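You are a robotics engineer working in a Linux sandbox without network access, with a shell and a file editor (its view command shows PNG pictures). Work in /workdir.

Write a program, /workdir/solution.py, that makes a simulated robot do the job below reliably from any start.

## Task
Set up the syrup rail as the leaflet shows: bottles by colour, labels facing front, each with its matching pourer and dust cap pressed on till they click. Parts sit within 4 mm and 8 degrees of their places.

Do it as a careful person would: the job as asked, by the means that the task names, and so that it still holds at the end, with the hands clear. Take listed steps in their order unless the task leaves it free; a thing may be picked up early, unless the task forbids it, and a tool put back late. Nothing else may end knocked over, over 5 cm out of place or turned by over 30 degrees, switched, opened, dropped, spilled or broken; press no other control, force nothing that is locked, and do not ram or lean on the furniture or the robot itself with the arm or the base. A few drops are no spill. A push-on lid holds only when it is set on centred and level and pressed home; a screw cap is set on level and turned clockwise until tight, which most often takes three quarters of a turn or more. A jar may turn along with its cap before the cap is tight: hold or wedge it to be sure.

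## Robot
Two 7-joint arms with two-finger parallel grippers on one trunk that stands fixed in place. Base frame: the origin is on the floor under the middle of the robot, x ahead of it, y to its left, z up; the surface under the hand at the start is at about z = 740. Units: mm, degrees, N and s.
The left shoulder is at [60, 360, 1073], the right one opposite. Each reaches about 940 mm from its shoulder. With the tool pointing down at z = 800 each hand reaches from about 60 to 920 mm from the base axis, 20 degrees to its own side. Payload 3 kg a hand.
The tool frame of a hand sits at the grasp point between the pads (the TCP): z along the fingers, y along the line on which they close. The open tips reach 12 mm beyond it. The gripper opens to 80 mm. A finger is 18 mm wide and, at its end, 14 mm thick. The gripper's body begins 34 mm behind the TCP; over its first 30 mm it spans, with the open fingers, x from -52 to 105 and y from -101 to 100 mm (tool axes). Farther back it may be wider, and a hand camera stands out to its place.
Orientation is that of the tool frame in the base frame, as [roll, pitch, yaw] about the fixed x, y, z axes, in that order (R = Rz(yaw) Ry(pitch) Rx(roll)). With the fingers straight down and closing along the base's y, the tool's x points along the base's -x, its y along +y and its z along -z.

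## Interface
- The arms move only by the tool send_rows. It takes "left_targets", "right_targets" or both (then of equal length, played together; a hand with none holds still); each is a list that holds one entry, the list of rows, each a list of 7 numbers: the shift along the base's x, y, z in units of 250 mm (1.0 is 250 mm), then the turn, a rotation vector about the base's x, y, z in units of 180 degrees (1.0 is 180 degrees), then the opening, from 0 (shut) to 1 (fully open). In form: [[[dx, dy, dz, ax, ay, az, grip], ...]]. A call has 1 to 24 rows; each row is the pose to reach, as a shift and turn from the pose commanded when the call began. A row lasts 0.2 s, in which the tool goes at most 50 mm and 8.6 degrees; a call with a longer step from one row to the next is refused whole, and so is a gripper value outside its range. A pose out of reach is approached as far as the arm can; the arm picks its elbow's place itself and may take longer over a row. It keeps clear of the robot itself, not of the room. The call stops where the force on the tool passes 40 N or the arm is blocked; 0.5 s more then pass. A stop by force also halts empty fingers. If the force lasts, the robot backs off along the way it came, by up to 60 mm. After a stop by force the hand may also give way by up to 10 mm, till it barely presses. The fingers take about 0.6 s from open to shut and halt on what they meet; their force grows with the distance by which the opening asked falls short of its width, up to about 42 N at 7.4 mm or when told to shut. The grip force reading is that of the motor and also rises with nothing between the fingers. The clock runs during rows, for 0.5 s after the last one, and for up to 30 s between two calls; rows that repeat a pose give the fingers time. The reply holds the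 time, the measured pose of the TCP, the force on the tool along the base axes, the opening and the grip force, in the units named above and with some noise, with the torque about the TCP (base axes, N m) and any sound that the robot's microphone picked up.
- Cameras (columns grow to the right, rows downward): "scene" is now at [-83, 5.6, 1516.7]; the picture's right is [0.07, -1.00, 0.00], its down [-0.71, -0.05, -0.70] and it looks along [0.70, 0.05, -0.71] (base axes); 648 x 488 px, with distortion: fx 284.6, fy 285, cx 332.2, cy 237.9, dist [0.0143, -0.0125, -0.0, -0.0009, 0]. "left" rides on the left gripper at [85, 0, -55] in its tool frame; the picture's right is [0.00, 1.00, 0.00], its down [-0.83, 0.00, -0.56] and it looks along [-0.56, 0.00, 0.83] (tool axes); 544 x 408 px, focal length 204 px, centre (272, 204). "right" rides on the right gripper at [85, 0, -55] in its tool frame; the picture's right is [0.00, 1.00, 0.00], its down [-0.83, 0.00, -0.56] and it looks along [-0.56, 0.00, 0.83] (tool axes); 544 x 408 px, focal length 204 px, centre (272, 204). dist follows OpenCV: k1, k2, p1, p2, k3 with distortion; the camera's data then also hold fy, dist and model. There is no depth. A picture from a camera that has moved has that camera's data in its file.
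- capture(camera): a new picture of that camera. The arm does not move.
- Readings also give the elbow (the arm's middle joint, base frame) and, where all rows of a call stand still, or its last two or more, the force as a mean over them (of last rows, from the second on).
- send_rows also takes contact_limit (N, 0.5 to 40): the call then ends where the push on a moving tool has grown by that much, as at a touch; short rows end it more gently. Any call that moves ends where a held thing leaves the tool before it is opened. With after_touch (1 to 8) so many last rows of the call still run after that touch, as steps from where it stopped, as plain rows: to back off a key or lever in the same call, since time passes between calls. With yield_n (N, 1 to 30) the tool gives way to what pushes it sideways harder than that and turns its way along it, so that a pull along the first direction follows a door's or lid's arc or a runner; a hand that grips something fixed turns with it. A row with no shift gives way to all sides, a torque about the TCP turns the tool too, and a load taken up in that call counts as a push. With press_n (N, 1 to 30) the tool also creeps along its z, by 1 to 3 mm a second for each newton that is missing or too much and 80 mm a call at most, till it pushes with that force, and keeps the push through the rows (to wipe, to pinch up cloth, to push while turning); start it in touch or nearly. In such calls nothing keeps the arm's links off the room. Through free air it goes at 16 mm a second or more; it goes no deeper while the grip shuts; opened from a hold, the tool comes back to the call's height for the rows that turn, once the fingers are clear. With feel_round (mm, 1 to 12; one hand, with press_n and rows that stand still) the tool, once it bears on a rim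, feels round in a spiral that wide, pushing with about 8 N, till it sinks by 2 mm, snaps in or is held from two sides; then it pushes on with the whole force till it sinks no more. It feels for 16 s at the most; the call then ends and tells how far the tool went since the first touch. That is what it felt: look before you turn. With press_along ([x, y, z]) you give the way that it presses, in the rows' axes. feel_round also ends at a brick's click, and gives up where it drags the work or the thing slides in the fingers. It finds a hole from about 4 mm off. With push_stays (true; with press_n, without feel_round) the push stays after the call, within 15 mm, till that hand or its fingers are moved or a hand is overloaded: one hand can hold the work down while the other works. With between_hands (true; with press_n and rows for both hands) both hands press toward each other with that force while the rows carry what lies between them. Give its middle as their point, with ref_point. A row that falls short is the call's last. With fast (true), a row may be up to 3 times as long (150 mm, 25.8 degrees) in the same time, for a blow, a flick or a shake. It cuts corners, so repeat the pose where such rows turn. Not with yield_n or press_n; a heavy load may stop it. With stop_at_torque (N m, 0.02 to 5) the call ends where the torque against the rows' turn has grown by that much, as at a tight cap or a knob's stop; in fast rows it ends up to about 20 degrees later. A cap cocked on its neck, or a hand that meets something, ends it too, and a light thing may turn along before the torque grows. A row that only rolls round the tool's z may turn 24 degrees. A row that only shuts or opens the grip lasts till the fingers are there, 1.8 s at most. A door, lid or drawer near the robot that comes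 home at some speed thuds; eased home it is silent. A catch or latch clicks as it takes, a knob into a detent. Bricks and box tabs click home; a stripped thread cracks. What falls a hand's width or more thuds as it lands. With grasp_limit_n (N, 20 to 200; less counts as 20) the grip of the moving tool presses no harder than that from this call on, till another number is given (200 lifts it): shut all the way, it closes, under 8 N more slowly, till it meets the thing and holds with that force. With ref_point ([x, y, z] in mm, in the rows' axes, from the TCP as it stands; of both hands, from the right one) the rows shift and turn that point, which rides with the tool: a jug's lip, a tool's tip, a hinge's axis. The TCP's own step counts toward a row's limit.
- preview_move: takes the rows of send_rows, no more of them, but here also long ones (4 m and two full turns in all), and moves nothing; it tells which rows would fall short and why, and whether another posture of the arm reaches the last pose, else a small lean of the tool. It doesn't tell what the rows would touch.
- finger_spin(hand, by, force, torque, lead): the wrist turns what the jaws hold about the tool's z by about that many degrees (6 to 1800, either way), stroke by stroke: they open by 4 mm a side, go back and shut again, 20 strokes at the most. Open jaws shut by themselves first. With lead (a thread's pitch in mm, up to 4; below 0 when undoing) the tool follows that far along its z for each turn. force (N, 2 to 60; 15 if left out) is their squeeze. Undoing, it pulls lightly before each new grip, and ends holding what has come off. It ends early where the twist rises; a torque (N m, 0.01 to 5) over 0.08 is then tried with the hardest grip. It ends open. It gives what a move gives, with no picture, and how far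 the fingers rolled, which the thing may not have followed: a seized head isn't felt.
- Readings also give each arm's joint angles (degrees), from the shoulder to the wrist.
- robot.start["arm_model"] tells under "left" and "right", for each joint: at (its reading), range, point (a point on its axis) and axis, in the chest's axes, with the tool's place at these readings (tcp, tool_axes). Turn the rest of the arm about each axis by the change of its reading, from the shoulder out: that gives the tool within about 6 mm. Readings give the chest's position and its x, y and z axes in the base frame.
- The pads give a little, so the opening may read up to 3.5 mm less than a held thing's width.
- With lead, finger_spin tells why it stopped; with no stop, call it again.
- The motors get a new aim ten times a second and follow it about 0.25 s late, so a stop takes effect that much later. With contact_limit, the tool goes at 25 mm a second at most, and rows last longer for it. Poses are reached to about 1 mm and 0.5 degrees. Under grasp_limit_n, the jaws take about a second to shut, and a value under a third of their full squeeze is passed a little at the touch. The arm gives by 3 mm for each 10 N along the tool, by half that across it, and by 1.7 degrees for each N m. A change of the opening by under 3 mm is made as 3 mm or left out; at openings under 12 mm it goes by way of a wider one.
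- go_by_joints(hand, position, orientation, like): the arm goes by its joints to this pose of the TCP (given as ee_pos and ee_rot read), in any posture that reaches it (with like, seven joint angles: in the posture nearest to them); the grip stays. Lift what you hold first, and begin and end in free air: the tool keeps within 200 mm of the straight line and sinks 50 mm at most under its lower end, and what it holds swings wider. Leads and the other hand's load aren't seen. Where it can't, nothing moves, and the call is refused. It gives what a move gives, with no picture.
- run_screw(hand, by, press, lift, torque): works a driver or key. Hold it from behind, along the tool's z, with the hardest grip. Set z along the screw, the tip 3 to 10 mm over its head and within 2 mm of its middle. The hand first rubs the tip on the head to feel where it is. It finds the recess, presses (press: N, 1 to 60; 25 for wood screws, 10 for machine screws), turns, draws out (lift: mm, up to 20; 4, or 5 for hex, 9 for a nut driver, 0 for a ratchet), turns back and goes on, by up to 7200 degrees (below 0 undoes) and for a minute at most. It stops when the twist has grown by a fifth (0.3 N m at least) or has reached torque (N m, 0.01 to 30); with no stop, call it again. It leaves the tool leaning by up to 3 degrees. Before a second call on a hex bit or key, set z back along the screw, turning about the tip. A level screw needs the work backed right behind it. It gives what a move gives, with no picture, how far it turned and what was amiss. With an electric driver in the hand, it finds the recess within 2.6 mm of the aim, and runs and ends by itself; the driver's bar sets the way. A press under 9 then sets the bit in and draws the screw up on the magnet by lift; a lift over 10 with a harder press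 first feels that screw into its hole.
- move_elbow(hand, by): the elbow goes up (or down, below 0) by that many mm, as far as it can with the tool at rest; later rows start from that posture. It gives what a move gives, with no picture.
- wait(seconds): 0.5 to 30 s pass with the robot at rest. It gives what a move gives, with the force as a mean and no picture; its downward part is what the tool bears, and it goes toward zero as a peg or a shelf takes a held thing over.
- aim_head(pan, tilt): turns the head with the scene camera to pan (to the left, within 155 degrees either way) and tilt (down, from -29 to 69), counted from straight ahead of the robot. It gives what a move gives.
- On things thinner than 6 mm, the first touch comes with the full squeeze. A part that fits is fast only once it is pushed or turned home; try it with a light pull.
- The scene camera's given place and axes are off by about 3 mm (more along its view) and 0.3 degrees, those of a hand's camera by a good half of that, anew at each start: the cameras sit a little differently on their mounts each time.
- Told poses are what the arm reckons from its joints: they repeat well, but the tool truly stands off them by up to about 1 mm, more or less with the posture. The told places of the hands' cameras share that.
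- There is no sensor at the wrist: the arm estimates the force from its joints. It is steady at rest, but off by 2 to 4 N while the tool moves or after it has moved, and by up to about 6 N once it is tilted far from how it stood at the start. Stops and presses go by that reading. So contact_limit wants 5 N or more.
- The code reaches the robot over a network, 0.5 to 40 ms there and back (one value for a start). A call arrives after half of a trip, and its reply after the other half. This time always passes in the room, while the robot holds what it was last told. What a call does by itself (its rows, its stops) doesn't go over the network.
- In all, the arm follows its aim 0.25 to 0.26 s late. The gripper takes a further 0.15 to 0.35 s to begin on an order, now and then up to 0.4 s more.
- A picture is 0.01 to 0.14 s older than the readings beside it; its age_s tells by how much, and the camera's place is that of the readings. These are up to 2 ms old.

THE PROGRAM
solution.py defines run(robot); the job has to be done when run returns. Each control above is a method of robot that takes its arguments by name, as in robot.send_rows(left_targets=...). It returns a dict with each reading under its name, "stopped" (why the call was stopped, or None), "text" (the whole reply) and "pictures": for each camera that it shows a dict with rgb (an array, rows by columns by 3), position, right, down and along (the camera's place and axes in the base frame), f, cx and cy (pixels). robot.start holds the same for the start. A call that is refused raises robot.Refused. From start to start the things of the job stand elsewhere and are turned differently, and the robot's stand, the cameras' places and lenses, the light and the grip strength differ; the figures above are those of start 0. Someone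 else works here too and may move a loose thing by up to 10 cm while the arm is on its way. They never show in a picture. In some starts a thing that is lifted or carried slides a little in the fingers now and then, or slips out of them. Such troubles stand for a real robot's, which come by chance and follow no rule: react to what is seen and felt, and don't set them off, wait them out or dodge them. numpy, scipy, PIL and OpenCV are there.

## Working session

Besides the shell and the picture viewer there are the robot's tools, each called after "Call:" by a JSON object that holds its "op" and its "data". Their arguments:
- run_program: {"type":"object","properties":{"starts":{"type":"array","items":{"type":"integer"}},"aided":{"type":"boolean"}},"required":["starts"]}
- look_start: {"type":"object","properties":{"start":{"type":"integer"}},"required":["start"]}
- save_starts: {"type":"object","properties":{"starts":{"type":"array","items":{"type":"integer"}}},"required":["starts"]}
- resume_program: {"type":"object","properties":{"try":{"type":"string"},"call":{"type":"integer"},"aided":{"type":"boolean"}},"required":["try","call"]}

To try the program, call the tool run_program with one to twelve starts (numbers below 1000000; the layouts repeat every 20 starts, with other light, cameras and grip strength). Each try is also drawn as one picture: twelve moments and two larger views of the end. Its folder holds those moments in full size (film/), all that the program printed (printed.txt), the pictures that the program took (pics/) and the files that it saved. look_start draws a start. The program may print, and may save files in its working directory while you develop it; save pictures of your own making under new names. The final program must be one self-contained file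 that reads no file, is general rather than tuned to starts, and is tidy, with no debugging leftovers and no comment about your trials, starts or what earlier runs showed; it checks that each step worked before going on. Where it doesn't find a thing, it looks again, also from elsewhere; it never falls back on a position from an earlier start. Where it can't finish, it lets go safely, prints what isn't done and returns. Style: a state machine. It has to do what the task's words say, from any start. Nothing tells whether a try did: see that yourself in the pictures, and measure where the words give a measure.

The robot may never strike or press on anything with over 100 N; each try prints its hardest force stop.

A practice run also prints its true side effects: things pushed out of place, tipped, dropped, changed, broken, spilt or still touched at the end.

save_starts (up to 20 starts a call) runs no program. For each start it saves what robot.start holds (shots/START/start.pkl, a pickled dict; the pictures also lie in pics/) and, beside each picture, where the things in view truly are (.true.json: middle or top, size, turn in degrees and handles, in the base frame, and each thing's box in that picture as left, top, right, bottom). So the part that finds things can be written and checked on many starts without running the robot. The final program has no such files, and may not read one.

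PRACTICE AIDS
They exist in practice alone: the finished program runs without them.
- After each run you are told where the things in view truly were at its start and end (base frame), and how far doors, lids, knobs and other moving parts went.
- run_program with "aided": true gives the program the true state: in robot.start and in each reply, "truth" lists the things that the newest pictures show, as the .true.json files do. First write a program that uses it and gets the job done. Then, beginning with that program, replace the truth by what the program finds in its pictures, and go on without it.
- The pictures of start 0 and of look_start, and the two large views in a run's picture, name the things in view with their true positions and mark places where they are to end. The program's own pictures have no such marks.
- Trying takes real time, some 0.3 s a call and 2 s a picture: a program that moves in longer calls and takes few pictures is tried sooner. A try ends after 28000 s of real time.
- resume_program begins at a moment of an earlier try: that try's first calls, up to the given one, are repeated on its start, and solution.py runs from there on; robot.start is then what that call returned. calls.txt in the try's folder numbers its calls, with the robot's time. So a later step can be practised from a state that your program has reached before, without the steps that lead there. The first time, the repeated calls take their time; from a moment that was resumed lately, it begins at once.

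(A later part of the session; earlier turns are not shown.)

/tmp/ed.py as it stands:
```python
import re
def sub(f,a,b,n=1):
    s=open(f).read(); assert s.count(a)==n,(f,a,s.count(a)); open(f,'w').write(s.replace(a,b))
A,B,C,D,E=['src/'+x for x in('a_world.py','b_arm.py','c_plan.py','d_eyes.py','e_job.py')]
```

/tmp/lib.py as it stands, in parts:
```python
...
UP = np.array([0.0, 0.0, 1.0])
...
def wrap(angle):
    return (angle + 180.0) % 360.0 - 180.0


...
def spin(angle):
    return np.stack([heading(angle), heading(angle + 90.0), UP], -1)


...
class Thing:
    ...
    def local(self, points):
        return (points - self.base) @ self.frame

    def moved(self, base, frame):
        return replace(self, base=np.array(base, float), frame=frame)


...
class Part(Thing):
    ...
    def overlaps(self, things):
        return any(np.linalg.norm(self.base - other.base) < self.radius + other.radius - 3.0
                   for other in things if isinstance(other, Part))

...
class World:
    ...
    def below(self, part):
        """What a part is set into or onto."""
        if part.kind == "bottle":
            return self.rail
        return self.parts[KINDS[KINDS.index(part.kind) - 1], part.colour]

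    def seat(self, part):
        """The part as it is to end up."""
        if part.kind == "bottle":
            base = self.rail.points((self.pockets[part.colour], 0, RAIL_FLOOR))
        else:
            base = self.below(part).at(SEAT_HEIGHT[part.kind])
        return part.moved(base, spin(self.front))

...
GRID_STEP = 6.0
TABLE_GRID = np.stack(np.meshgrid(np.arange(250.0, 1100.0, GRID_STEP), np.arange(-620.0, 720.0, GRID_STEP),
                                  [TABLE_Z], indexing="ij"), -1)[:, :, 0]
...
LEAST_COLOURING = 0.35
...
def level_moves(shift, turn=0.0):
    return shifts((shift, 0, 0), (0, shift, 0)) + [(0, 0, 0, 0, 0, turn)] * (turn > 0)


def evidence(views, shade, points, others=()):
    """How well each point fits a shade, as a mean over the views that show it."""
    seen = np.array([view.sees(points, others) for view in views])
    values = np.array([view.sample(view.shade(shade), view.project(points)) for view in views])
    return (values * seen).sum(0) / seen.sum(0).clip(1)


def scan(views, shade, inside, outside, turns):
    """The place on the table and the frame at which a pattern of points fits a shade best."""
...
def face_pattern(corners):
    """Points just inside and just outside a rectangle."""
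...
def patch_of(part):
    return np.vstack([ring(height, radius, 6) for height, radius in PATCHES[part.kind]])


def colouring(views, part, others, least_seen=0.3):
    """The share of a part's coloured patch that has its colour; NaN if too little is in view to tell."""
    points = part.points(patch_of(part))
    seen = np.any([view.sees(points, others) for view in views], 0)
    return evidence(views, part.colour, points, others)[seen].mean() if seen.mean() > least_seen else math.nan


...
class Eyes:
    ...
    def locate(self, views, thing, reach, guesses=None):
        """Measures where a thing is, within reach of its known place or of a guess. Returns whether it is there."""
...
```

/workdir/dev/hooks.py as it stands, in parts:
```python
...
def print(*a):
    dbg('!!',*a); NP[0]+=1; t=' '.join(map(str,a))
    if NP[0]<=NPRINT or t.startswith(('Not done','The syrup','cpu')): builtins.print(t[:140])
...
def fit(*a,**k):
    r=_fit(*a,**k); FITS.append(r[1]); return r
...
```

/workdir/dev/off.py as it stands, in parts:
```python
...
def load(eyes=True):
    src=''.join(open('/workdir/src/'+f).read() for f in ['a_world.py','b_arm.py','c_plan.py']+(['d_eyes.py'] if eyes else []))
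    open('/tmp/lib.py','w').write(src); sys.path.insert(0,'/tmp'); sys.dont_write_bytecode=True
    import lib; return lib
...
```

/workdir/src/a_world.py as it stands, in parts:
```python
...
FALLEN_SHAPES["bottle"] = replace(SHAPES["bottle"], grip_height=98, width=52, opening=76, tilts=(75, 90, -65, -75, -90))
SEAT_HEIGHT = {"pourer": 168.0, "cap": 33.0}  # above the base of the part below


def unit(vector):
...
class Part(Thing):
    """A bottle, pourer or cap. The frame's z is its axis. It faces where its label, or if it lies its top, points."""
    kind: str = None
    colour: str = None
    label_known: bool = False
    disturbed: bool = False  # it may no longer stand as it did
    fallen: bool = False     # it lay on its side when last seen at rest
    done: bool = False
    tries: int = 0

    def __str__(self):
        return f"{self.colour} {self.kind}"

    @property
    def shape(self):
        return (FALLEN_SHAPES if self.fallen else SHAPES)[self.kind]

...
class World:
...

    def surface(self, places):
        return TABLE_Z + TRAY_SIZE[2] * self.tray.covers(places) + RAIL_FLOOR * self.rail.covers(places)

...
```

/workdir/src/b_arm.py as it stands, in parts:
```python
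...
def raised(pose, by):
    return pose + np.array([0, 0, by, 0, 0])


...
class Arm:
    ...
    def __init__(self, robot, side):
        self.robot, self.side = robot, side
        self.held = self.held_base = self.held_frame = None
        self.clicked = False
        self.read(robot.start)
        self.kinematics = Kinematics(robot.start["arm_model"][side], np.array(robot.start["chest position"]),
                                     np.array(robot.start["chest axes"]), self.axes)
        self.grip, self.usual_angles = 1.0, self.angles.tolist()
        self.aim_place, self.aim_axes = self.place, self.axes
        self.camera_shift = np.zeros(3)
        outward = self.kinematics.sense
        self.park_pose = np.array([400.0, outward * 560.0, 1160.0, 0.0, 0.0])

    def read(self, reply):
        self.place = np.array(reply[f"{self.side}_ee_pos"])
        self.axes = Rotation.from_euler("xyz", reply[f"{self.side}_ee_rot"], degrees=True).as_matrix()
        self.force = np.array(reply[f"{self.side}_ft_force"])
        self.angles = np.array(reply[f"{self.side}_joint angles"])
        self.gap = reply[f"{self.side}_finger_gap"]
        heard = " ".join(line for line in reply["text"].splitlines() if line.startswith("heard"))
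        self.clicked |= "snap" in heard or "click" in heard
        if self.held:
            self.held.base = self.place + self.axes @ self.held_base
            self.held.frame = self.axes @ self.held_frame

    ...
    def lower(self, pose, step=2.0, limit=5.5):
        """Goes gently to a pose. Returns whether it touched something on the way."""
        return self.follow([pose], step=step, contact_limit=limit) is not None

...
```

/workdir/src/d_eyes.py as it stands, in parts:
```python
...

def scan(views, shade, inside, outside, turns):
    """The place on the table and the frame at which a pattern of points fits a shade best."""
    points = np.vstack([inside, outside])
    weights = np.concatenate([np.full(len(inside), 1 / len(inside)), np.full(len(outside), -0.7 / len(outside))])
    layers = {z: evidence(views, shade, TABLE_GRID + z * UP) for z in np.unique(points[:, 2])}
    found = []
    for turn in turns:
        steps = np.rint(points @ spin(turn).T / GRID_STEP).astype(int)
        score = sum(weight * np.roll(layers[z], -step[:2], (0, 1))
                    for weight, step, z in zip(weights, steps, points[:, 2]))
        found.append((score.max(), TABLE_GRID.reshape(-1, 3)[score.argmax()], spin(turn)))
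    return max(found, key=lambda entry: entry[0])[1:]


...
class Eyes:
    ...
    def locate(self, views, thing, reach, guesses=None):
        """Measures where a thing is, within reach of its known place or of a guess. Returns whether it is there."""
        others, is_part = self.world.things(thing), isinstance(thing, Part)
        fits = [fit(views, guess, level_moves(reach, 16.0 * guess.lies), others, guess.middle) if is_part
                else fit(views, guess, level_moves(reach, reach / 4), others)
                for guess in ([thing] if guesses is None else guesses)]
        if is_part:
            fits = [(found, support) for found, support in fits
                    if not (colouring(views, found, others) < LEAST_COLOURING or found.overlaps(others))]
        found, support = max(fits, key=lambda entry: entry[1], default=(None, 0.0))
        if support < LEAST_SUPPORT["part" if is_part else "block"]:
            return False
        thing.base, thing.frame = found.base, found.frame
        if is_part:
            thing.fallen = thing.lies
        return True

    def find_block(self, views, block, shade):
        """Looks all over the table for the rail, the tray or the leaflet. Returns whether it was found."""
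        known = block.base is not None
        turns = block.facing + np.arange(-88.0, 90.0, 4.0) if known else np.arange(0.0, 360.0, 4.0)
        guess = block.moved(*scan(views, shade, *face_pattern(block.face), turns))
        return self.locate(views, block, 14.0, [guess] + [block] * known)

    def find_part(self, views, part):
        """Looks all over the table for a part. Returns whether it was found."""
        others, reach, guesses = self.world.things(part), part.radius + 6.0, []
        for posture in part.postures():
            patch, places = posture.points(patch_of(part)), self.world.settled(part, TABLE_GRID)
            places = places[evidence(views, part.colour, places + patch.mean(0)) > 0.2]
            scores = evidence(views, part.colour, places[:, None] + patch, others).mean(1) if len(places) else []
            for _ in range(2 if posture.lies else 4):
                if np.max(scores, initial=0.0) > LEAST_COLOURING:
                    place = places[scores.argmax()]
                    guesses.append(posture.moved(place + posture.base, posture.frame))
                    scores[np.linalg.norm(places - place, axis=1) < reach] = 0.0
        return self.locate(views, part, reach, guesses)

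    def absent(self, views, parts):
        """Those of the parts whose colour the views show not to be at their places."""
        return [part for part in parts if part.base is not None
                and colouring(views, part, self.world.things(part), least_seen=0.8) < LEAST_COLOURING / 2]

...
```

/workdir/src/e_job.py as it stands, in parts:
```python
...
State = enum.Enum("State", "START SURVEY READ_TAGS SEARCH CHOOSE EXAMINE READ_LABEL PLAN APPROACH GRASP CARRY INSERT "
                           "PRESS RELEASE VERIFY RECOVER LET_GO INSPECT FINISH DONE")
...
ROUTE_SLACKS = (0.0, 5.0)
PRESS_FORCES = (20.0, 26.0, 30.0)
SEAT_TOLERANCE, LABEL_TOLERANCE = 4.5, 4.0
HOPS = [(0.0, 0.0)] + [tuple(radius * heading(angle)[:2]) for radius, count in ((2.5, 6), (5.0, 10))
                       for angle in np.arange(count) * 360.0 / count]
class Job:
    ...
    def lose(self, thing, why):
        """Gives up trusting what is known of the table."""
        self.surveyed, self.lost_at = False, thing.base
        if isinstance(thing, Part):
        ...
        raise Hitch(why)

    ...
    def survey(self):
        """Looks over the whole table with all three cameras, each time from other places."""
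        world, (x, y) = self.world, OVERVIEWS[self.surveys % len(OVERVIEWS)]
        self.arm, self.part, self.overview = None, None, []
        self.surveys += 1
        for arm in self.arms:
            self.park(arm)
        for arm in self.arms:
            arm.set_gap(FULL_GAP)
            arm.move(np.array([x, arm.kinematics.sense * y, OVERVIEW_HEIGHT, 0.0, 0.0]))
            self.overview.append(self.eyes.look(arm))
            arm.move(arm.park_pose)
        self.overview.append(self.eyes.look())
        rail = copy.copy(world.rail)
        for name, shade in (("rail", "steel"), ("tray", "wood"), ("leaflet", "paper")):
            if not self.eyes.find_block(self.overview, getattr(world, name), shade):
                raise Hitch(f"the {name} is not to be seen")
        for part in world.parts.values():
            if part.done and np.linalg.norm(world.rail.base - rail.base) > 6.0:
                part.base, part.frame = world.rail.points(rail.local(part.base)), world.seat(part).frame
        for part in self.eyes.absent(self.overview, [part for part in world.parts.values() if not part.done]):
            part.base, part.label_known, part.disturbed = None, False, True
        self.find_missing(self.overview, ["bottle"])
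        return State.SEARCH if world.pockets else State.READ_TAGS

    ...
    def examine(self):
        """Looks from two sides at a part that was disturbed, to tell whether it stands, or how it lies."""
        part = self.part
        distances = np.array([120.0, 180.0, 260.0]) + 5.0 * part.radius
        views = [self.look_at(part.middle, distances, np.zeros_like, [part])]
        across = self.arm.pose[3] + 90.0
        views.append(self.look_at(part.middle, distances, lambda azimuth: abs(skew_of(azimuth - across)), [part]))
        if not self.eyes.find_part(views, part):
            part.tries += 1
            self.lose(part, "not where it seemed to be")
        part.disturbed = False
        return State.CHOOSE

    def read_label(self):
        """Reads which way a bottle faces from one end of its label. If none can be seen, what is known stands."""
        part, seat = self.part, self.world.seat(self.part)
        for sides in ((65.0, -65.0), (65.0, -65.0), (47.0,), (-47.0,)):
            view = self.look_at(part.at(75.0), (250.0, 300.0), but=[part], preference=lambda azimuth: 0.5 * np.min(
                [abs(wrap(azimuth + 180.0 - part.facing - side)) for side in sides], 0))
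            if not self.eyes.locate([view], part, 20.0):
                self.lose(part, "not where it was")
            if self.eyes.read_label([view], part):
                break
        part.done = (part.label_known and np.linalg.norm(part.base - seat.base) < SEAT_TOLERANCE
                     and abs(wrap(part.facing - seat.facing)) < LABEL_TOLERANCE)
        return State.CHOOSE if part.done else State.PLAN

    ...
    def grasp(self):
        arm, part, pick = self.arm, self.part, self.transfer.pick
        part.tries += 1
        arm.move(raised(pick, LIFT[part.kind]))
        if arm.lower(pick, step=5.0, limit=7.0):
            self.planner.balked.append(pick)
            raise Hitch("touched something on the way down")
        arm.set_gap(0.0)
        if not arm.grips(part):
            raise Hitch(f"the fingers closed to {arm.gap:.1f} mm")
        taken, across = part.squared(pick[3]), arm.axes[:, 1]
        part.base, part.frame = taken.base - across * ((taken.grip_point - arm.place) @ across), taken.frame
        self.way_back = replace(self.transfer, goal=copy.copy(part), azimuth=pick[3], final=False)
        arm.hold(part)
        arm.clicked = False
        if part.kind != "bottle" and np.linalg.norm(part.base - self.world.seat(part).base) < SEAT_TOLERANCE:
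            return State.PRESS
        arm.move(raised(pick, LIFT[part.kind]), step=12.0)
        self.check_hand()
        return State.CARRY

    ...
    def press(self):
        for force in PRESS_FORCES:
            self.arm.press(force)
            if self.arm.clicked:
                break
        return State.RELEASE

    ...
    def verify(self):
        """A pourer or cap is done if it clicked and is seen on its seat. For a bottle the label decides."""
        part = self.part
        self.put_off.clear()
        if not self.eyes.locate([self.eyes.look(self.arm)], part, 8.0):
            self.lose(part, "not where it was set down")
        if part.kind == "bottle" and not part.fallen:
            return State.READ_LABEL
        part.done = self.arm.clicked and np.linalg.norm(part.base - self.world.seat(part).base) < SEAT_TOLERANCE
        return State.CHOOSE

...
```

```bash
cd /workdir; for s in 132 133 135; do echo == $s; grep -n '^!!' runs/022_start$s/debug.txt | cut -c1-130 | uniq -f1 -c | head -48; done
```

```text
== 132
      1 59:!! INJECTED no way to rest
      1 120:!! INJECTED belief shift purple bottle [41.  -4.6  0. ]
      1 121:!! INJECTED belief shift red bottle [75.2 30.7  0. ]
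      1 129:!! approach, purple bottle: not where it was
      1 214:!! INJECTED belief shift yellow bottle [2.1 8.  0. ]
      1 406:!! INJECTED belief shift tray [ 18.9 -73.5   0. ]
      1 414:!! approach, purple pourer: not where it was
      1 538:!! INJECTED belief shift rail [-89.   34.2   0. ]
      1 561:!! carry, green pourer: its place is not where it was
      3 593:!! survey, table: the rail is not to be seen
      1 676:!! INJECTED belief shift red pourer [78.1 -5.8  0. ]
      1 685:!! approach, red pourer: not where it was
      1 701:!! survey, table: the rail is not to be seen
      5 778:!! verify, red pourer: not where it was set down
      1 1178:!! INJECTED belief shift yellow cap [ 18.4 -60.1   0. ]
      1 1185:!! approach, yellow cap: not where it was
      1 1238:!! carry, yellow cap: the red pourer is not where it was
      1 1327:!! inspect, table: the red bottle is no longer on its seat
      1 1356:!! examine, red bottle: the left arm was stopped: stopped in row 2 (left hand): the force on the tool passed its limit at 46 
      1 1363:!! recover, red bottle: not where it was
      1 1448:!! Not done: green bottle, red pourer, green pourer, red cap, green cap
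      1 1449:!! cpu 647 s, 222 pictures
== 133
      1 33:!! INJECTED no way to rest
      1 59:!! INJECTED belief shift red bottle [ -2.4 -18.6   0. ]
      1 127:!! INJECTED belief shift green bottle [-10.5 -78.8   0. ]
      1 128:!! INJECTED belief shift yellow bottle [-67.9 -11.6   0. ]
      1 135:!! approach, green bottle: not where it was
      1 217:!! read_label, yellow bottle: not where it was
      1 345:!! INJECTED belief shift purple bottle [-17.7   5.1   0. ]
      1 444:!! INJECTED belief shift tray [-51.1 -11.7   0. ]
      1 451:!! approach, green pourer: not where it was
      1 576:!! INJECTED belief shift rail [ -4.  -75.2   0. ]
      1 597:!! carry, blue pourer: its place is not where it was
     36 630:!! survey, table: the rail is not to be seen
      1 1122:!! Not done: blue bottle, blue pourer, purple pourer, red cap, green cap, yellow cap, blue cap, purple cap
      1 1123:!! cpu 307 s, 199 pictures
== 135
      1 98:!! INJECTED belief shift yellow bottle [77.9 32.   0. ]
      1 108:!! approach, green bottle: the yellow bottle is not where it was
      1 117:!! INJECTED no way to rest
      1 209:!! INJECTED belief shift yellow bottle [ -3.6 -12.3   0. ]
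      1 393:!! INJECTED belief shift green pourer [-29.9  88.4   0. ]
      1 394:!! INJECTED belief shift tray [ -6.8 -71.    0. ]
      1 404:!! approach, green pourer: not where it was
      1 528:!! INJECTED belief shift rail [59.7 19.9  0. ]
      1 551:!! carry, blue pourer: its place is not where it was
     37 582:!! survey, table: the rail is not to be seen
      1 1088:!! Not done: blue bottle, blue pourer, purple pourer, red cap, green cap, yellow cap, blue cap, purple cap
      1 1089:!! cpu 289 s, 192 pictures
```

```bash
cd /workdir; sed -n '538,800p' runs/022_start132/debug.txt | grep -v 'send\|picture\|move [lr]' | sed 's/  */ /g' | cut -c1-170
```

```text
!! INJECTED belief shift rail [-89. 34.2 0. ]
 [plan]
#344 t=660 green pourer left pick [ 504.3 -160.6 793. -45. 0. ] az -57 cost 9 
 locate True green pourer [ 504. -160.4 764. ] 0.0 d [-0.3 0.1 0. ] ERR [-1. 0.6 -0.2] s 0.44
 absent [] s 
 [grasp]
 locate_in_hand True green pourer [ 504.7 -160.3 808.9] -0.0 d [0. 0. 0.] ERR [-0.3 0.6 -0.4] s 0.51 0.52 0.52 0.31 0.31 0.28 0.27 0.27
 [carry]
 locate_in_hand True green pourer [639.8 210.5 958.7] -12.1 d [0. 0. 0.] ERR [-0.3 0.5 -0.6] s 0.53 0.53 0.53 0.33 0.29 0.29 0.29 0.19
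 absent [] s 
 locate False green bottle [640. 210.7 746. ] 168.1 d [0. 0. 0.] ERR [-90. 35.7 0. ] yaw 0.1 s 0.15
!! carry, green pourer: its place is not where it was
 [recover]
 [carry]
 locate_in_hand True green pourer [ 503.4 -160.8 808.5] -0.1 d [0. 0. 0.] ERR [-0.7 0.2 0.3] s 0.50 0.50 0.50 0.30 0.29 0.27 0.27 0.26
 [insert]
 [release]
 [verify]
 locate True green pourer [ 504.1 -161. 764. ] -0.1 d [-0.2 -0. 0. ] ERR [ 0.1 -0. -0.2] s 0.41
 [choose]
 [survey]
 locate False Block [627. 144.3 740. ] -102.3 d [0. 0. 0.] s 0.26 0.20
!! survey, table: the rail is not to be seen
 [recover]
 [choose]
 [survey]
 locate False Block [627. 144.3 740. ] -102.3 d [0. 0. 0.] s 0.28 0.20
!! survey, table: the rail is not to be seen
 [recover]
 [choose]
 [survey]
 locate False Block [627. 144.3 740. ] -102.3 d [0. 0. 0.] s 0.27 0.19
!! survey, table: the rail is not to be seen
 [recover]
 [choose]
 [survey]
 locate True Block [676.2 108.4 740. ] -101.4 d [ 49.2 -35.9 0. ] s 0.26 0.34
 locate True Block [ 610.3 -182.5 740. ] 3.4 d [0.1 0. 0. ] s 0.50 0.50
 locate True Leaflet [ 821.2 -183.8 740. ] -1.9 d [-0.1 0.1 0. ] s 0.55 0.55
 absent [] s 
 locate True green bottle [727.6 177.1 746. ] 0.0 d None ERR [-2.4 2.1 0. ] yaw -168.0 s 0.34 0.38 0.34 0.26 0.30 0.25 0.30 0.29 0.26 0.32 0.25 0.30 0.27 0.29 0.27 0.26 0
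 [search]
 [choose]
 [examine]
 locate True green bottle [722.1 198. 766. ] -90.1 d [-5.6 20.9 20. ] ERR [ -8. -61. -64.] yaw 101.9 tilt 0 est 90 s 0.27 0.13 0.21 0.24 0.19 0.23 0.24 0.23 0.25 0.18 0.1
 [choose]
 [plan]
 [choose]
 [plan]
 [choose]
 [plan]
 [choose]
 [plan]
 [choose]
 [plan]
 [choose]
 [plan]
 [choose]
 [plan]
 [choose]
 [examine]
 locate True red pourer [ 660.5 -151.4 764. ] 0.0 d [ 0.5 -1. 0. ] ERR [ 0.5 0.6 -0.2] s 0.33 0.11 0.11 0.11 0.16 0.12 0.21 0.12 0.08 0.11 0.11 0.14 0.16 0.13 0.14 0.10 0
 [choose]
!! INJECTED belief shift red pourer [78.1 -5.8 0. ]
 [plan]
#430 t=845 red pourer right pick [ 738.6 -157.2 793. -90. -35. ] az -146 cost 41 
 locate False red pourer [ 738.6 -157.2 764. ] 0.0 d [0. 0. 0.] ERR [78.6 -5.2 -0.2] s 0.11
!! approach, red pourer: not where it was
 [recover]
 [choose]
 [survey]
 locate False Block [676.2 108.4 740. ] -101.4 d [0. 0. 0.] s 0.26 0.27
!! survey, table: the rail is not to be seen
 [recover]
 [choose]
 [survey]
 locate True Block [682.2 93.9 740. ] -101.9 d [ 6. -14.5 0. ] s 0.28 0.32
 locate True Block [ 610.6 -182.8 740. ] 3.2 d [ 0.3 -0.2 0. ] s 0.50 0.50
 locate True Leaflet [ 821.3 -184.4 740. ] -1.8 d [ 0.2 -0.5 0. ] s 0.55 0.55
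 absent [] s 
 [search]
 locate True red pourer [ 659.7 -150.6 764. ] 0.0 d None ERR [-0.3 1.4 -0.2] s 0.34 0.11 0.12 0.16 0.12 0.16 0.09 0.15 0.10 0.13 0.09 0.16 0.17 0.17 0.17 0.16 0.15 0.15 0
 [choose]
 [examine]
 locate True red pourer [ 660.5 -151. 764. ] 0.0 d [ 0.8 -0.5 0. ] ERR [ 0.5 1. -0.2] s 0.35 0.22 0.22 0.12 0.11 0.10 0.12 0.20 0.30 0.31 0.13 0.25 0.12 0.16 0.09 0.19 0.
 [choose]
 [plan]
#469 t=932 red pourer left pick [ 660.5 -151. 793. -150. -25. ] az -27 cost 35 
 locate True red pourer [ 660.8 -151.5 764. ] 0.0 d [ 0.3 -0.4 0. ] ERR [ 0.8 0.5 -0.2] s 0.45
 absent [] s 
 [grasp]
 locate_in_hand True red pourer [ 661.3 -151.1 808.3] 0.1 d [0. 0. 0.] ERR [ 0.3 -0.1 0.1] tilt 1 est 0 s 0.38 0.39 0.39 0.39 0.39 0.38 0.16 0.16
 [carry]
 locate_in_hand True red pourer [707.5 229.7 959.2] 122.8 d [0. 0. 0.] ERR [-0.6 0.6 -0. ] s 0.39 0.39 0.39 0.40 0.40 0.22 0.13 0.11
 absent [] s 
 locate True red bottle [713.1 247.5 746. ] 168.1 d [ 5.1 17.7 0. ] ERR [-30.9 2.5 0. ] yaw 0.1 s 0.26
 locate_in_hand True red pourer [713.1 247.2 959. ] 122.8 d [0. 0. 0.] ERR [ 0. 0.1 -0.2] s 0.36 0.37 0.37 0.36 0.36 0.22 0.09 0.09
 absent [] s 
 locate True red bottle [715.4 254.3 746. ] 168.1 d [2.3 6.8 0. ] ERR [-28.6 9.3 0. ] yaw 0.1 s 0.25
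 locate_in_hand True red pourer [715.4 254. 958.8] 122.8 d [0. 0. 0.] ERR [-0.7 -0.1 -0.4] s 0.37 0.38 0.37 0.37 0.37 0.36 0.14 0.14
 absent [] s 
 locate True red bottle [716.1 257. 746. ] 168.1 d [0.7 2.7 0. ] ERR [-27.9 12. 0. ] yaw 0.1 s 0.27
 [insert]
 [press]
 [release]
 [verify]
 locate False red pourer [723.5 254.8 914. ] 122.8 d [0. 0. 0.] ERR [ 65.5 -12.2 175.8] tilt 93 est 0 s 0.12
!! verify, red pourer: not where it was set down
 [recover]
 [choose]
 [survey]
 locate True Block [695.1 91.4 740. ] -99.4 d [12.9 -2.5 0. ] s 0.27 0.32
 locate True Block [ 610.1 -183.5 740. ] 3.2 d [-0.5 -0.8 0. ] s 0.50 0.50
 locate True Leaflet [ 819.6 -185.3 740. ] -1.4 d [-1.7 -1. 0. ] s 0.61 0.61
 absent [] s 
 [search]
 locate True red pourer [673.9 265.6 755.3] 171.6 d None ERR [0.3 0.9 0.5] tilt 93 est 93 s 0.16 0.17 0.17 0.16 0.16 0.14 0.15 0.15 0.30 0.20 0.30 0.22 0.30 0.18 0.19 0.4
 [choose]
```

```bash
cd /workdir; grep -n 'blue bottle' runs/022_start134/debug.txt | sed 's/  */ /g' | cut -c1-150 | head -30; echo; echo "rail supports in re-surveys:"; grep -h -A8 '\[survey\]' runs/02[012]_*/debug.txt runs/01[69]_*/debug.txt | grep -c Block; python3 - <<'E'
import glob,re
n=t=0
for f in sorted(glob.glob('runs/0*/debug.txt')):
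    L=open(f).read().split('\n')
    for i,l in enumerate(L):
        if l.strip() in('[press]','[release]') and '[press]' not in L[i-2] and not any('[press]' in x for x in L[i-4:i]):
            n+=1
            if 'touch' in L[i-1]: t+=1
            elif int(f[5:8])>=14: print(f,i,l,L[i-1][:150])
print(n,t)
E
```

```text
24: locate True blue bottle [465.3 228.7 740. ] 0.0 d None ERR [-0.7 -0.3 0. ] yaw -116.0 s 0.34 0.34
25: read_label False blue bottle [465.3 228.7 740. ] 115.0 d [0. 0. 0.] ERR [-0.7 -0.3 0. ] yaw -1.0 s 
122: locate True blue bottle [466.5 229.5 740. ] 115.0 d [1.2 0.8 0. ] ERR [0.5 0.5 0. ] yaw -1.0 s 0.44
123: read_label True blue bottle [466.5 229.5 740. ] 116.0 d [0. 0. 0.] ERR [0.5 0.5 0. ] yaw 0.0 s 
128:#72 t=134 blue bottle left pick [466.5 229.5 897. -19. 0. ] az 37 cost 3 
131: locate True blue bottle [465.9 229.2 740. ] 116.0 d [-0.6 -0.4 0. ] ERR [-0.1 0.2 0. ] yaw 0.0 s 0.39
133:!! approach, blue bottle: the red bottle is not where it was
139: locate True blue bottle [465.9 228.9 740. ] 116.0 d [ 0. -0.2 0. ] ERR [-0.1 -0.1 0. ] yaw 0.0 s 0.39
169: locate True blue bottle [466.4 228.7 740. ] 0.0 d [ 0.6 -0.3 0. ] ERR [ 0.4 -0.3 0. ] yaw -116.0 s 0.33 0.33 0.15 0.15 0.11 0.12 0.14 0.12 0.15 0
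174: locate True blue bottle [466. 228.7 740. ] 0.0 d [-0.4 0. 0. ] ERR [ 0. -0.3 0. ] yaw -116.0 s 0.34
175: read_label False blue bottle [466. 228.7 740. ] 90.0 d [0. 0. 0.] ERR [ 0. -0.3 0. ] yaw -26.0 s 
179: locate True blue bottle [466.3 228.7 740. ] 90.0 d [0.2 0.1 0. ] ERR [ 0.3 -0.3 0. ] yaw -26.0 s 0.37
180: read_label False blue bottle [466.3 228.7 740. ] 116.5 d [0. 0. 0.] ERR [ 0.3 -0.3 0. ] yaw 0.5 s 
185: locate True blue bottle [466.3 229.2 740. ] 116.5 d [0. 0.4 0. ] ERR [0.3 0.2 0. ] yaw 0.5 s 0.41
186: read_label True blue bottle [466.3 229.2 740. ] 117.5 d [0. 0. 0.] ERR [0.3 0.2 0. ] yaw 1.5 s 
189:#114 t=233 blue bottle right pick [466.3 229.2 897. 27.5 0. ] az 82 cost 2 
192: locate True blue bottle [465.9 229. 740. ] 117.5 d [-0.4 -0.2 0. ] ERR [-0.1 -0. 0. ] yaw 1.5 s 0.33
200: locate_in_hand True blue bottle [466. 228.1 794.5] 117.5 d [0. 0. 0.] ERR [-0.1 0.3 0.5] yaw 1.5 s 0.40 0.40 0.40 0.40 0.24 0.22 0.21 0.21
204: locate_in_hand True blue bottle [697.3 -46. 800.5] 171.3 d [0. 0. 0.] ERR [0.2 0.6 0.5] yaw 1.3 tilt 1 est 0 s 0.40 0.40 0.40 0.40 0.40 0.23 0.21
216: locate True blue bottle [699.1 -45.3 746. ] 171.3 d [-0.4 -0.7 0. ] ERR [ 0.1 -0.3 0. ] yaw 1.3 s 0.34
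221: locate True blue bottle [698.9 -45.3 746. ] 171.3 d [-0.2 -0. 0. ] ERR [-0.1 -0.3 0. ] yaw 1.3 s 0.38
222: read_label True blue bottle [698.9 -45.3 746. ] 171.3 d [0. 0. 0.] ERR [-0.1 -0.3 0. ] yaw 1.3 s 
588: locate True blue bottle [699.2 -44.8 746. ] 171.3 d [0.3 0.5 0. ] ERR [0.2 0.2 0. ] yaw 1.3 s 0.35

rail supports in re-surveys:
0
runs/014_start0/debug.txt 208   [release]     #124 send l [648.2  44.9 903.2] q [19 32 10 99 -7 49 -7] F [ 1.1 -0.5  5.3] gap 26.3
runs/014_start8/debug.txt 579   [press]     #365 send r [751.2 112.8 965.2] q [  22   51   19   67  -29   42 -152] F [-1.7 -1.   5.1] gap 14.8
runs/015_start101/debug.txt 636   [press]     #401 send r [701.3 -12.3 964.8] q [ 35  39  -9  78   6  64 -10] F [ 0.3 -0.9  6.2] gap 14.7
runs/015_start109/debug.txt 451   [press]     #275 send l [751.5 163.2 964.3] q [ 9 37 10 81 -6 63 11] F [-0.4  0.5  3.2] gap 15.3
runs/016_start122/debug.txt 723   [press]     #456 send l [646.3  47.3 975.1] q [ 12  27  19  98 -10  58   1] F [0.1 0.9 4.4] gap 14.9
runs/016_start125/debug.txt 205   [release]     #121 send l [660.3  -2.  902.6] q [ 30  51  19  71 -55  88 -49] F [1.7 0.6 6.9] gap 26.7
runs/020_start126/debug.txt 288   [release]     #173 send l [ 620.6 -190.3  793.2] q [41 67  6 53 -7 60  2] F [-1.6  0.2  2.9] gap 8.6
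runs/020_start127/debug.txt 240   [release]     #156 send l [675.4 514.4 909.7] q [-28  61  -9  70  73 118  43] F [-3.2  0.7 -3.6] gap 25.5
runs/020_start127/debug.txt 373   [release]     #250 send l [675.8 512.1 915.2] q [-24  60 -14  71  77 120  43] F [-3.4  0.5 -3.3] gap 25.5
runs/020_start127/debug.txt 755   [release]     #512 send l [650.8 502.2 896.1] q [-21  58 -17  78  76 121  37] F [-4.8  0.6 -3.8] gap 25.5
runs/020_start127/debug.txt 817   [release]     #555 send l [649.5 504.2 897.4] q [-24  58 -14  78  74 120  38] F [-4.1  1.  -2.8] gap 25.5
runs/020_start127/debug.txt 883   [release]     #602 send l [650.7 512.  919.7] q [-32  55  -2  78  66 115  41] F [-4.   1.6 -3.5] gap 25.5
runs/020_start127/debug.txt 946   [release]     #646 send l [650.8 519.3 915.7] q [-23  58 -17  76  76 123  39] F [-4.7  2.2 -3.7] gap 25.5
runs/020_start127/debug.txt 1010   [release]     #691 send l [650.7 515.6 912.3] q [-25  57 -14  77  73 120  39] F [-4.4  0.3 -3.1] gap 25.5
runs/020_start129/debug.txt 319   [release]     #204 send l [674.1 515.3 913.5] q [-43  61  15  71  57 109  48] F [ 0.6 -1.7 -5.5] gap 25.7
runs/020_start129/debug.txt 383   [release]     #249 send l [698.6 436.6 921.2] q [-16  56 -16  77  82 116  42] F [-0.4 -2.4 -5.4] gap 25.7
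runs/020_start129/debug.txt 451   [release]     #297 send l [700.5 386.4 905.4] q [-12  55 -14  82  82 112  40] F [-0.1 -2.7 -6.2] gap 25.7
runs/020_start129/debug.txt 519   [release]     #346 send l [704.6 333.3 920.9] q [-10  60 -10  69  76 118  45] F [ 1.  -2.1 -5.5] gap 25.7
runs/020_start129/debug.txt 583   [release]     #391 send l [704.4 334.5 918.5] q [ -8  61 -14  69  79 120  44] F [-0.3 -1.7 -6.5] gap 25.7
runs/020_start130/debug.txt 227   [release]     #136 send l [706.9 170.4 903. ] q [ 9 33  8 98 -5 50 66] F [ 0.2 -1.2  5.1] gap 26.6
runs/020_start130/debug.txt 1034   [release]     #687 send r [ 468.8 -318.4  776.2] q [  25   20  -18  146   52   27 -148] F [-1.7 -0.2 -1.1] gap 8.4
runs/020_start130/debug.txt 1290   [release]     #863 send l [ 475.5 -305.6  754. ] q [  54   72    9   49  -10   59 -192] F [-1.1 -0.3  5.3] gap 8.4
runs/020_start130/debug.txt 1537   [press]     #1037 send r [713.3 -38.3 965.2] q [20 39  9 78 -6 64 -1] F [-1.5 -1.   3.5] gap 15.1
runs/022_start132/debug.txt 194   [release]     #119 send l [687.9 -29.7 902.7] q [ 25  45   9  77  -8  58 -20] F [-0.6  0.6  7.9] gap 26.6
runs/022_start132/debug.txt 766   [press]     #488 send l [716.5 256.9 939.3] q [ 11  45   0  68  -7  91 -15] F [1.1 0.1 2.4] gap 9.0
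runs/022_start132/debug.txt 830   [press]     #532 send l [721.6 260.1 943.6] q [-4 46 -6 83 70 96 47] F [-0.3 -0.5  3.2] gap 8.8
runs/022_start132/debug.txt 1025   [press]     #667 send l [742.9 271.3 938.4] q [  0  61 -19  68  90 115  49] F [-1.7  0.3  1.2] gap 8.5
runs/022_start135/debug.txt 178   [release]     #104 send l [709.7  70.9 902.6] q [ 11  40  16  86 -13  55 -83] F [-0.4  0.4  5.3] gap 26.4
754 723
```

```bash
cd /workdir; cat > dev/turned.py <<'E'
import pickle,sys,numpy as np
# changes of a seated bottle's yaw
for d in sys.argv[1:]:
    try: log=pickle.load(open(d+'/log.pkl','rb'))
    except Exception: continue
    last={}
    for e in log:
        for t in e['truth'] or []:
            if 'bottle' in t['name']:
                o=last.get(t['name'])
                if o and t['centre'][2]==830==o[0]['centre'][2] and abs((t['yaw']-o[0]['yaw']+180)%360-180)>=2: print(d[5:],t['name'],o[1:],'->',e['n'],e['state'],e['part'],o[0]['yaw'],t['yaw'],np.subtract(t['centre'],o[0]['centre']))
                last[t['name']]=(t,e['n'],e['state'],e['part'])
E
python3 dev/turned.py runs/01[1-9]_* runs/02*_*
```

```text
012_start7 small grenadine bottle (344, 'carry', 'red cap') -> 351 verify red cap -91.0 -89.0 [-1. -1.  0.]
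016_start122 small curacao bottle (454, 'carry', 'blue cap') -> 463 verify blue cap -62.0 -64.0 [-2.  3.  0.]
016_start123 small grenadine bottle (351, 'carry', 'red cap') -> 358 verify red cap 93.0 91.0 [ 1. -1.  0.]
019_start127 small curacao bottle (464, 'carry', 'blue cap') -> 471 verify blue cap -90.0 -92.0 [ 0. -3.  0.]
020_start127 small banana bottle (1514, 'grasp', 'blue cap') -> 1526 recover blue cap -92.0 -90.0 [-1. -1.  0.]
020_start127 small violet bottle (1590, 'carry', 'purple cap') -> 1597 verify purple cap -90.0 -88.0 [-1.  0.  0.]
022_start132 small grenadine bottle (486, 'carry', 'red pourer') -> 495 verify red pourer -102.0 -100.0 [-2.  0.  0.]
022_start132 small mint bottle (619, 'carry', 'red pourer') -> 628 verify red pourer -102.0 -104.0 [ 0. -1.  0.]
022_start134 small curacao bottle (426, 'grasp', 'red pourer') -> 430 carry red pourer -100.0 -97.0 [ 0. -1.  0.]
022_start134 small curacao bottle (430, 'carry', 'red pourer') -> 436 carry red pourer -97.0 -105.0 [-2.  0.  0.]
```

```bash
cd /workdir; grep -n -A52 '#416 ' runs/022_start134/debug.txt | sed 's/  */ /g' | cut -c1-165; python3 - <<'E'
import pickle
log=pickle.load(open('runs/022_start134/log.pkl','rb'))
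for e in log:
    if 330<e['n']<470:
        for t in e['truth']:
            if 'curacao' in t['name']: print(e['n'],e['state'],e['part'],t['centre'],t['yaw'],t['tilt'])
E
```

```text
650: #416 picture right
651- locate True red pourer [ 744.6 -228.4 764. ] 0.0 d [0.2 1. 0. ] ERR [-0.4 -0.4 -0.2] s 0.37 0.14 0.14 0.07 0.12 0.12 0.11 0.15 0.15 0.15 0.11 0.11 0.16 0.16 0.1
652- [choose]
653-!! INJECTED belief shift rail [-71.2 27.2 0. ]
654- [plan]
655- #418 send r [ 744.6 -228.6 837.8] q [ 23 54 -18 71 14 73 -10] F [-0.4 -2.4 1.5] gap 79.6
656-#419 t=795 red pourer right pick [ 744.6 -228.4 793. 15. -15. ] az -143 cost 21 
657- #420 send r [ 744.7 -228.5 838. ] q [ 23 54 -18 71 14 73 -10] F [-0.4 -2.6 1.6] gap 28.3
658- #421 picture right
659- locate True red pourer [ 744.8 -228.7 764. ] 0.0 d [ 0.2 -0.3 0. ] ERR [-0.2 -0.7 -0.2] s 0.44
660- absent [] s 
661- [grasp]
662- #422 send r [ 744.7 -228.5 838. ] q [ 23 54 -18 71 14 73 -10] F [-0.4 -2.6 1.7] gap 28.3
663- #423 send r [ 744.6 -228.7 793.1] q [ 22 58 -17 70 14 69 -10] F [ 1.6 0.9 -0.3] gap 28.3
664- #424 send r [ 744.6 -228.6 793.1] q [ 22 58 -17 70 14 69 -10] F [ 1.6 1. -0.3] gap 8.9
665- #425 send r [ 744.6 -228.9 838. ] q [ 22 53 -17 71 13 73 -10] F [ 1.4 0. -2.7] gap 8.9
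666- #426 picture right
667- locate_in_hand True red pourer [ 744.7 -228.9 808.9] 0.0 d [0. 0. 0.] ERR [-0.3 0.1 0.7] s 0.40 0.40 0.41 0.41 0.25 0.35 0.13 0.13
668- [carry]
669- #428 send r [ 678.9 89.6 1041.9] q [ 35 36 5 73 -16 62 -122] F [ 1.2 -1.1 -0.7] gap 8.9
670- #429 send r [658.5 190.9 987.7] q [ 32 48 17 64 -18 55 -166] F [-0.3 -0.4 -1.7] gap 8.9
671- #430 picture right
672- locate_in_hand True red pourer [658.4 190.8 958.6] -158.2 d [0. 0. 0.] ERR [ 0.4 -0.2 -0.6] s 0.51 0.51 0.51 0.51 0.29 0.29 0.30 0.23
673- absent [] s 
674- locate False red bottle [657.8 191.1 746. ] 170.8 d [0. 0. 0.] ERR [-72.2 28.1 0. ] yaw -0.2 s 0.03
675-!! carry, red pourer: its place is not where it was
676- [recover]
677- #431 send r [ 657.8 191.4 1027.7] q [ 32 47 18 61 -17 59 -167] F [-0.2 1.9 1.2] gap 8.9
678- #432 send r [ 658.5 191. 1033.2] q [ 32 47 18 60 -17 61 -167] F [1.7 0.1 1. ] gap 8.9
679- [carry]
680- #434 send r [ 726.5 -141. 965.3] q [ 30 42 -14 71 0 79 -38] F [1.5 0.3 0.7] gap 8.9
681- #435 send r [ 745. -228.9 837.9] q [ 23 54 -18 71 14 72 -10] F [ 0.7 0.6 -0.3] gap 8.9
682- #436 picture right
683- locate_in_hand True red pourer [ 741.4 -230.2 816.5] 0.2 d [-3.8 -1.2 7.7] ERR [-3.6 -1.1 5.2] tilt 9 est 0 s 0.19 0.31 0.31 0.25 0.25 0.25 0.17 0.15
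684- #438 send r [ 748.6 -227.5 830.7] q [ 23 55 -18 70 14 73 -10] F [-1.3 0.8 0.4] gap 8.9
685- #439 picture right
686- locate_in_hand True red pourer [ 745. -228.8 809.3] 0.2 d [0. 0. 0.] ERR [-4. -1.7 6. ] tilt 9 est 0 s 0.36 0.37 0.37 0.30 0.31 0.25 0.25 0.22
687- [insert]
688- #440 send r [ 748.6 -227.4 809.9] q [ 22 57 -17 69 14 71 -10] F [-0.6 -1.2 -1.2] gap 8.9
689- #441 send r [ 748.5 -227.4 793.3] q [ 22 59 -17 68 14 70 -10] F [ 0.3 -1.4 1.4] gap 8.9 touch
690- #442 send r [ 748.5 -227.4 798.6] q [ 22 58 -17 69 14 70 -10] F [ 1.7 -0.1 0.1] gap 8.9
691- #443 picture right
692- locate_in_hand True red pourer [ 745. -228.7 777.2] 0.3 d [0. 0. 0.] ERR [-4.1 -1.6 5.9] tilt 9 est 0 s 0.38 0.39 0.39 0.39 0.32 0.11 0.11 0.11
693- #444 send r [ 750.5 -227.3 809.5] q [ 22 57 -17 68 14 71 -10] F [ 1.7 -2.1 -1.4] gap 8.9
694- #445 send r [ 750.5 -226.9 793.2] q [ 22 59 -16 68 14 70 -10] F [ 1.3 -1. -0.6] gap 8.9 touch
695- #446 send r [ 750.4 -227.1 798.9] q [ 22 58 -16 68 14 71 -10] F [ 0.8 -1.4 -1.8] gap 8.9
696- #447 picture right
697- locate_in_hand True red pourer [ 746.8 -228.4 777.5] 0.3 d [0. 0. 0.] ERR [-4.2 -1.3 5.2] tilt 9 est 0 s 0.38 0.39 0.39 0.39 0.31 0.23 0.12 0.11
698- #448 send r [ 750.2 -225.8 809.5] q [ 22 57 -16 68 14 71 -10] F [ 0.1 0.3 -1.6] gap 8.9
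699- #449 send r [ 750.3 -226.1 793.2] q [ 22 59 -16 68 14 70 -10] F [ 2. -0.3 0.2] gap 8.9 touch
700- #450 send r [ 749.9 -225.8 799.1] q [ 22 58 -16 68 14 71 -10] F [0.4 0.7 0.6] gap 8.9
701- #451 picture right
702- locate_in_hand True red pourer [ 746.3 -227.1 777.7] 0.3 d [0. 0. 0.] ERR [-3.7 -1. 5.4] tilt 9 est 0 s 0.38 0.39 0.39 0.32 0.32 0.23 0.12 0.12
332 verify yellow pourer [699.0, -45.0, 830.0] -100.0 0
337 approach blue pourer [699.0, -45.0, 830.0] -100.0 0
342 survey None [699.0, -45.0, 830.0] -100.0 0
346 survey None [699.0, -45.0, 830.0] -100.0 0
348 survey None [699.0, -45.0, 830.0] -100.0 0
352 search None [699.0, -45.0, 830.0] -100.0 0
355 examine blue pourer [699.0, -45.0, 830.0] -100.0 0
359 examine blue pourer [699.0, -45.0, 830.0] -100.0 0
365 approach blue pourer [699.0, -45.0, 830.0] -100.0 0
370 grasp blue pourer [699.0, -45.0, 830.0] -100.0 0
373 carry blue pourer [699.0, -45.0, 830.0] -100.0 0
380 verify blue pourer [700.0, -45.0, 830.0] -100.0 0
384 examine green pourer [700.0, -45.0, 830.0] -100.0 0
388 examine green pourer [700.0, -45.0, 830.0] -100.0 0
393 approach green pourer [700.0, -45.0, 830.0] -100.0 0
398 grasp green pourer [700.0, -45.0, 830.0] -100.0 0
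402 carry green pourer [700.0, -45.0, 830.0] -100.0 0
409 verify green pourer [700.0, -45.0, 830.0] -100.0 0
413 examine red pourer [700.0, -45.0, 830.0] -100.0 0
416 examine red pourer [700.0, -45.0, 830.0] -100.0 0
421 approach red pourer [700.0, -45.0, 830.0] -100.0 0
426 grasp red pourer [700.0, -45.0, 830.0] -100.0 0
430 carry red pourer [700.0, -46.0, 830.0] -97.0 0
436 carry red pourer [698.0, -46.0, 830.0] -105.0 0
439 carry red pourer [698.0, -46.0, 830.0] -105.0 0
443 insert red pourer [698.0, -46.0, 830.0] -105.0 0
447 insert red pourer [698.0, -46.0, 830.0] -105.0 0
451 insert red pourer [698.0, -46.0, 830.0] -105.0 0
455 insert red pourer [698.0, -46.0, 830.0] -105.0 0
459 insert red pourer [698.0, -46.0, 830.0] -105.0 0
463 insert red pourer [698.0, -46.0, 830.0] -105.0 0
467 insert red pourer [698.0, -46.0, 830.0] -105.0 0
```

```bash
cd /workdir; cat > /tmp/e.py <<'E'
exec(open('/tmp/ed.py').read())
sub(D,'''def scan(views, shade, inside, outside, turns):
    """The place on the table and the frame at which a pattern of points fits a shade best."""
    points = np.vstack([inside, outside])
    weights = np.concatenate([np.full(len(inside), 1 / len(inside)), np.full(len(outside), -0.7 / len(outside))])
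    layers = {z: evidence(views, shade, TABLE_GRID + z * UP) for z in np.unique(points[:, 2])}
    found = []
    for turn in turns:
        steps = np.rint(points @ spin(turn).T / GRID_STEP).astype(int)
        score = sum(weight * np.roll(layers[z], -step[:2], (0, 1))
                    for weight, step, z in zip(weights, steps, points[:, 2]))
        found.append((score.max(), TABLE_GRID.reshape(-1, 3)[score.argmax()], spin(turn)))
    return max(found, key=lambda entry: entry[0])[1:]
''','''def scan(views, marks, turns):
    """The place on the table and the frame at which marks fit best. A mark is a shade, its points and a weight."""
    layers = {(shade, z): evidence(views, shade, TABLE_GRID + z * UP)
              for shade, points, _ in marks for z in np.unique(points[:, 2])}
    found = []
    for turn in turns:
        score = sum(weight / len(points) * np.roll(layers[shade, z], -step[:2], (0, 1))
                    for shade, points, weight in marks
                    for step, z in zip(np.rint(points @ spin(turn).T / GRID_STEP).astype(int), points[:, 2]))
        found.append((score.max(), TABLE_GRID.reshape(-1, 3)[score.argmax()], spin(turn)))
    return max(found, key=lambda entry: entry[0])[1:]
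''')
sub(D,'''        """Looks all over the table for the rail, the tray or the leaflet. Returns whether it was found."""
        known = block.base is not None
        turns = block.facing + np.arange(-88.0, 90.0, 4.0) if known else np.arange(0.0, 360.0, 4.0)
        guess = block.moved(*scan(views, shade, *face_pattern(block.face), turns))
        return self.locate(views, block, 14.0, [guess] + [block] * known)
''','''        """Looks all over the table for the rail, the tray or the leaflet. Returns whether it was found.

        What is seated in the rail hides much of it, but shows where it is, and goes along if it was moved.
        """
        world, before, known = self.world, copy.copy(block), block.base is not None
        seated = {part: copy.copy(part) for part in world.parts.values() if part.done and block is world.rail}

        def take_along(moved):
            for part, old in seated.items():
                base = moved.points(before.local(old.base))
                stays = np.linalg.norm(base - old.base) < 6.0
                part.base, part.frame = (old.base, old.frame) if stays else (base, spin(moved.facing - 90.0))

        inside, outside = face_pattern(block.face)
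        marks = [(shade, inside, 1.0), (shade, outside, -0.7)]
        marks += [(part.colour, block.local(part.points(patch_of(part))).round(), 0.4)
                  for part in seated if part.kind == "bottle"]
        turns = block.facing + np.arange(-88.0, 90.0, 4.0) if known else np.arange(0.0, 360.0, 4.0)
        guess = block.moved(*scan(views, marks, turns))
        take_along(guess)
        found = self.locate(views, block, 14.0, [guess] + [block] * known)
        take_along(block)
        return found
''')
sub(D,'''        fits = [fit(views, guess, level_moves(reach, 16.0 * guess.lies), others, guess.middle) if is_part
                else fit(views, guess, level_moves(reach, reach / 4), others)
                for guess in ([thing] if guesses is None else guesses)]
        if is_part:
            fits = [(found, support) for found, support in fits
                    if not (colouring(views, found, others) < LEAST_COLOURING or found.overlaps(others))]
        found, support = max(fits, key=lambda entry: entry[1], default=(None, 0.0))
''','''
        def fit_part(guess):
            found, support = fit(views, guess, level_moves(reach, 16.0 * guess.lies), others, guess.middle)
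            strayed = np.linalg.norm(found.middle - guess.middle) > 1.5 * reach
            wrong = strayed or found.overlaps(others) or colouring(views, found, others) < LEAST_COLOURING
            return found, 0.0 if wrong else support

        fits = [fit_part(guess) if is_part else fit(views, guess, level_moves(reach, reach / 4), others)
                for guess in ([thing] if guesses is None else guesses)]
        found, support = max(fits, key=lambda entry: entry[1], default=(None, 0.0))
''')
sub(E,"        rail = copy.copy(world.rail)\n","")
sub(E,'''        for part in world.parts.values():
            if part.done and np.linalg.norm(world.rail.base - rail.base) > 6.0:
                part.base, part.frame = world.rail.points(rail.local(part.base)), world.seat(part).frame
''','')
# clicks are remembered by the part
sub(A,"    done: bool = False\n","    clicked: bool = False    # it was heard to snap home, and has not been seen off its seat since\n    done: bool = False\n")
sub(A,'''    def surface(self, places):''','''    def on_seat(self, part):
        return np.linalg.norm(part.base - self.seat(part).base) < SEAT_TOLERANCE

    def surface(self, places):''')
sub(A,'''# above the base of the part below
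''','''# above the base of the part below
SEAT_TOLERANCE, LABEL_TOLERANCE = 4.5, 4.0
''')
sub(E,"SEAT_TOLERANCE, LABEL_TOLERANCE = 4.5, 4.0\n","")
sub(B,"        self.clicked = False\n","")
sub(B,'''        self.clicked |= "snap" in heard or "click" in heard
        if self.held:
''','''        if self.held:
            self.held.clicked |= "snap" in heard or "click" in heard
''')
sub(E,'''        part.disturbed = False
        return State.CHOOSE
''','''        part.disturbed = False
        part.done = part.clicked = part.clicked and self.world.on_seat(part)
        return State.CHOOSE
''')
sub(E,'''        part, seat = self.part, self.world.seat(self.part)
        for sides''','''        part, world = self.part, self.world
        for sides''')
sub(E,'''        part.done = (part.label_known and np.linalg.norm(part.base - seat.base) < SEAT_TOLERANCE
                     and abs(wrap(part.facing - seat.facing)) < LABEL_TOLERANCE)
''','''        part.done = part.label_known and world.on_seat(part) and abs(wrap(part.facing - world.front)) < LABEL_TOLERANCE
''')
sub(E,'''        arm.clicked = False
        if part.kind != "bottle" and np.linalg.norm(part.base - self.world.seat(part).base) < SEAT_TOLERANCE:
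''','''        if part.kind != "bottle" and self.world.on_seat(part):
''')
sub(E,'''            arm.clicked = False
            arm.lower(raised(pose, -4.0))
''','''            part.clicked = False
            if not arm.lower(raised(pose, -OVERTRAVEL)) and self.transfer.final:
                self.lose(self.world.below(part), "nothing is under it")
''')
sub(E,"PRESS_FORCES = ","OVERTRAVEL = 9.0\nPRESS_FORCES = ")
sub(E,"            if self.arm.clicked:","            if self.part.clicked:")
sub(E,"        part.done = self.arm.clicked and np.linalg.norm(part.base - self.world.seat(part).base) < SEAT_TOLERANCE\n","        part.done = part.clicked = part.clicked and self.world.on_seat(part)\n")
E
python3 /tmp/e.py; grep -n 'clicked' src/*.py; awk 'length>120{print FILENAME": "FNR}' src/*.py; grep -h -c snap runs/015_start10[1-3]/debug.txt; grep -h 'heard' runs/01[1-5]*/debug.txt | sed 's/.*heard/heard/' | sort | uniq -c | sort -rn | head
```

```text
src/a_world.py:156:    clicked: bool = False    # it was heard to snap home, and has not been seen off its seat since
src/b_arm.py:138:            self.held.clicked |= "snap" in heard or "click" in heard
src/e_job.py:202:        part.done = part.clicked = part.clicked and self.world.on_seat(part)
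src/e_job.py:296:            part.clicked = False
src/e_job.py:308:            if self.part.clicked:
src/e_job.py:321:        """A pourer or cap is done if it clicked and is seen on its seat. For a bottle the label decides."""
src/e_job.py:328:        part.done = part.clicked = part.clicked and self.world.on_seat(part)
10
10
    303 heard: snap
```

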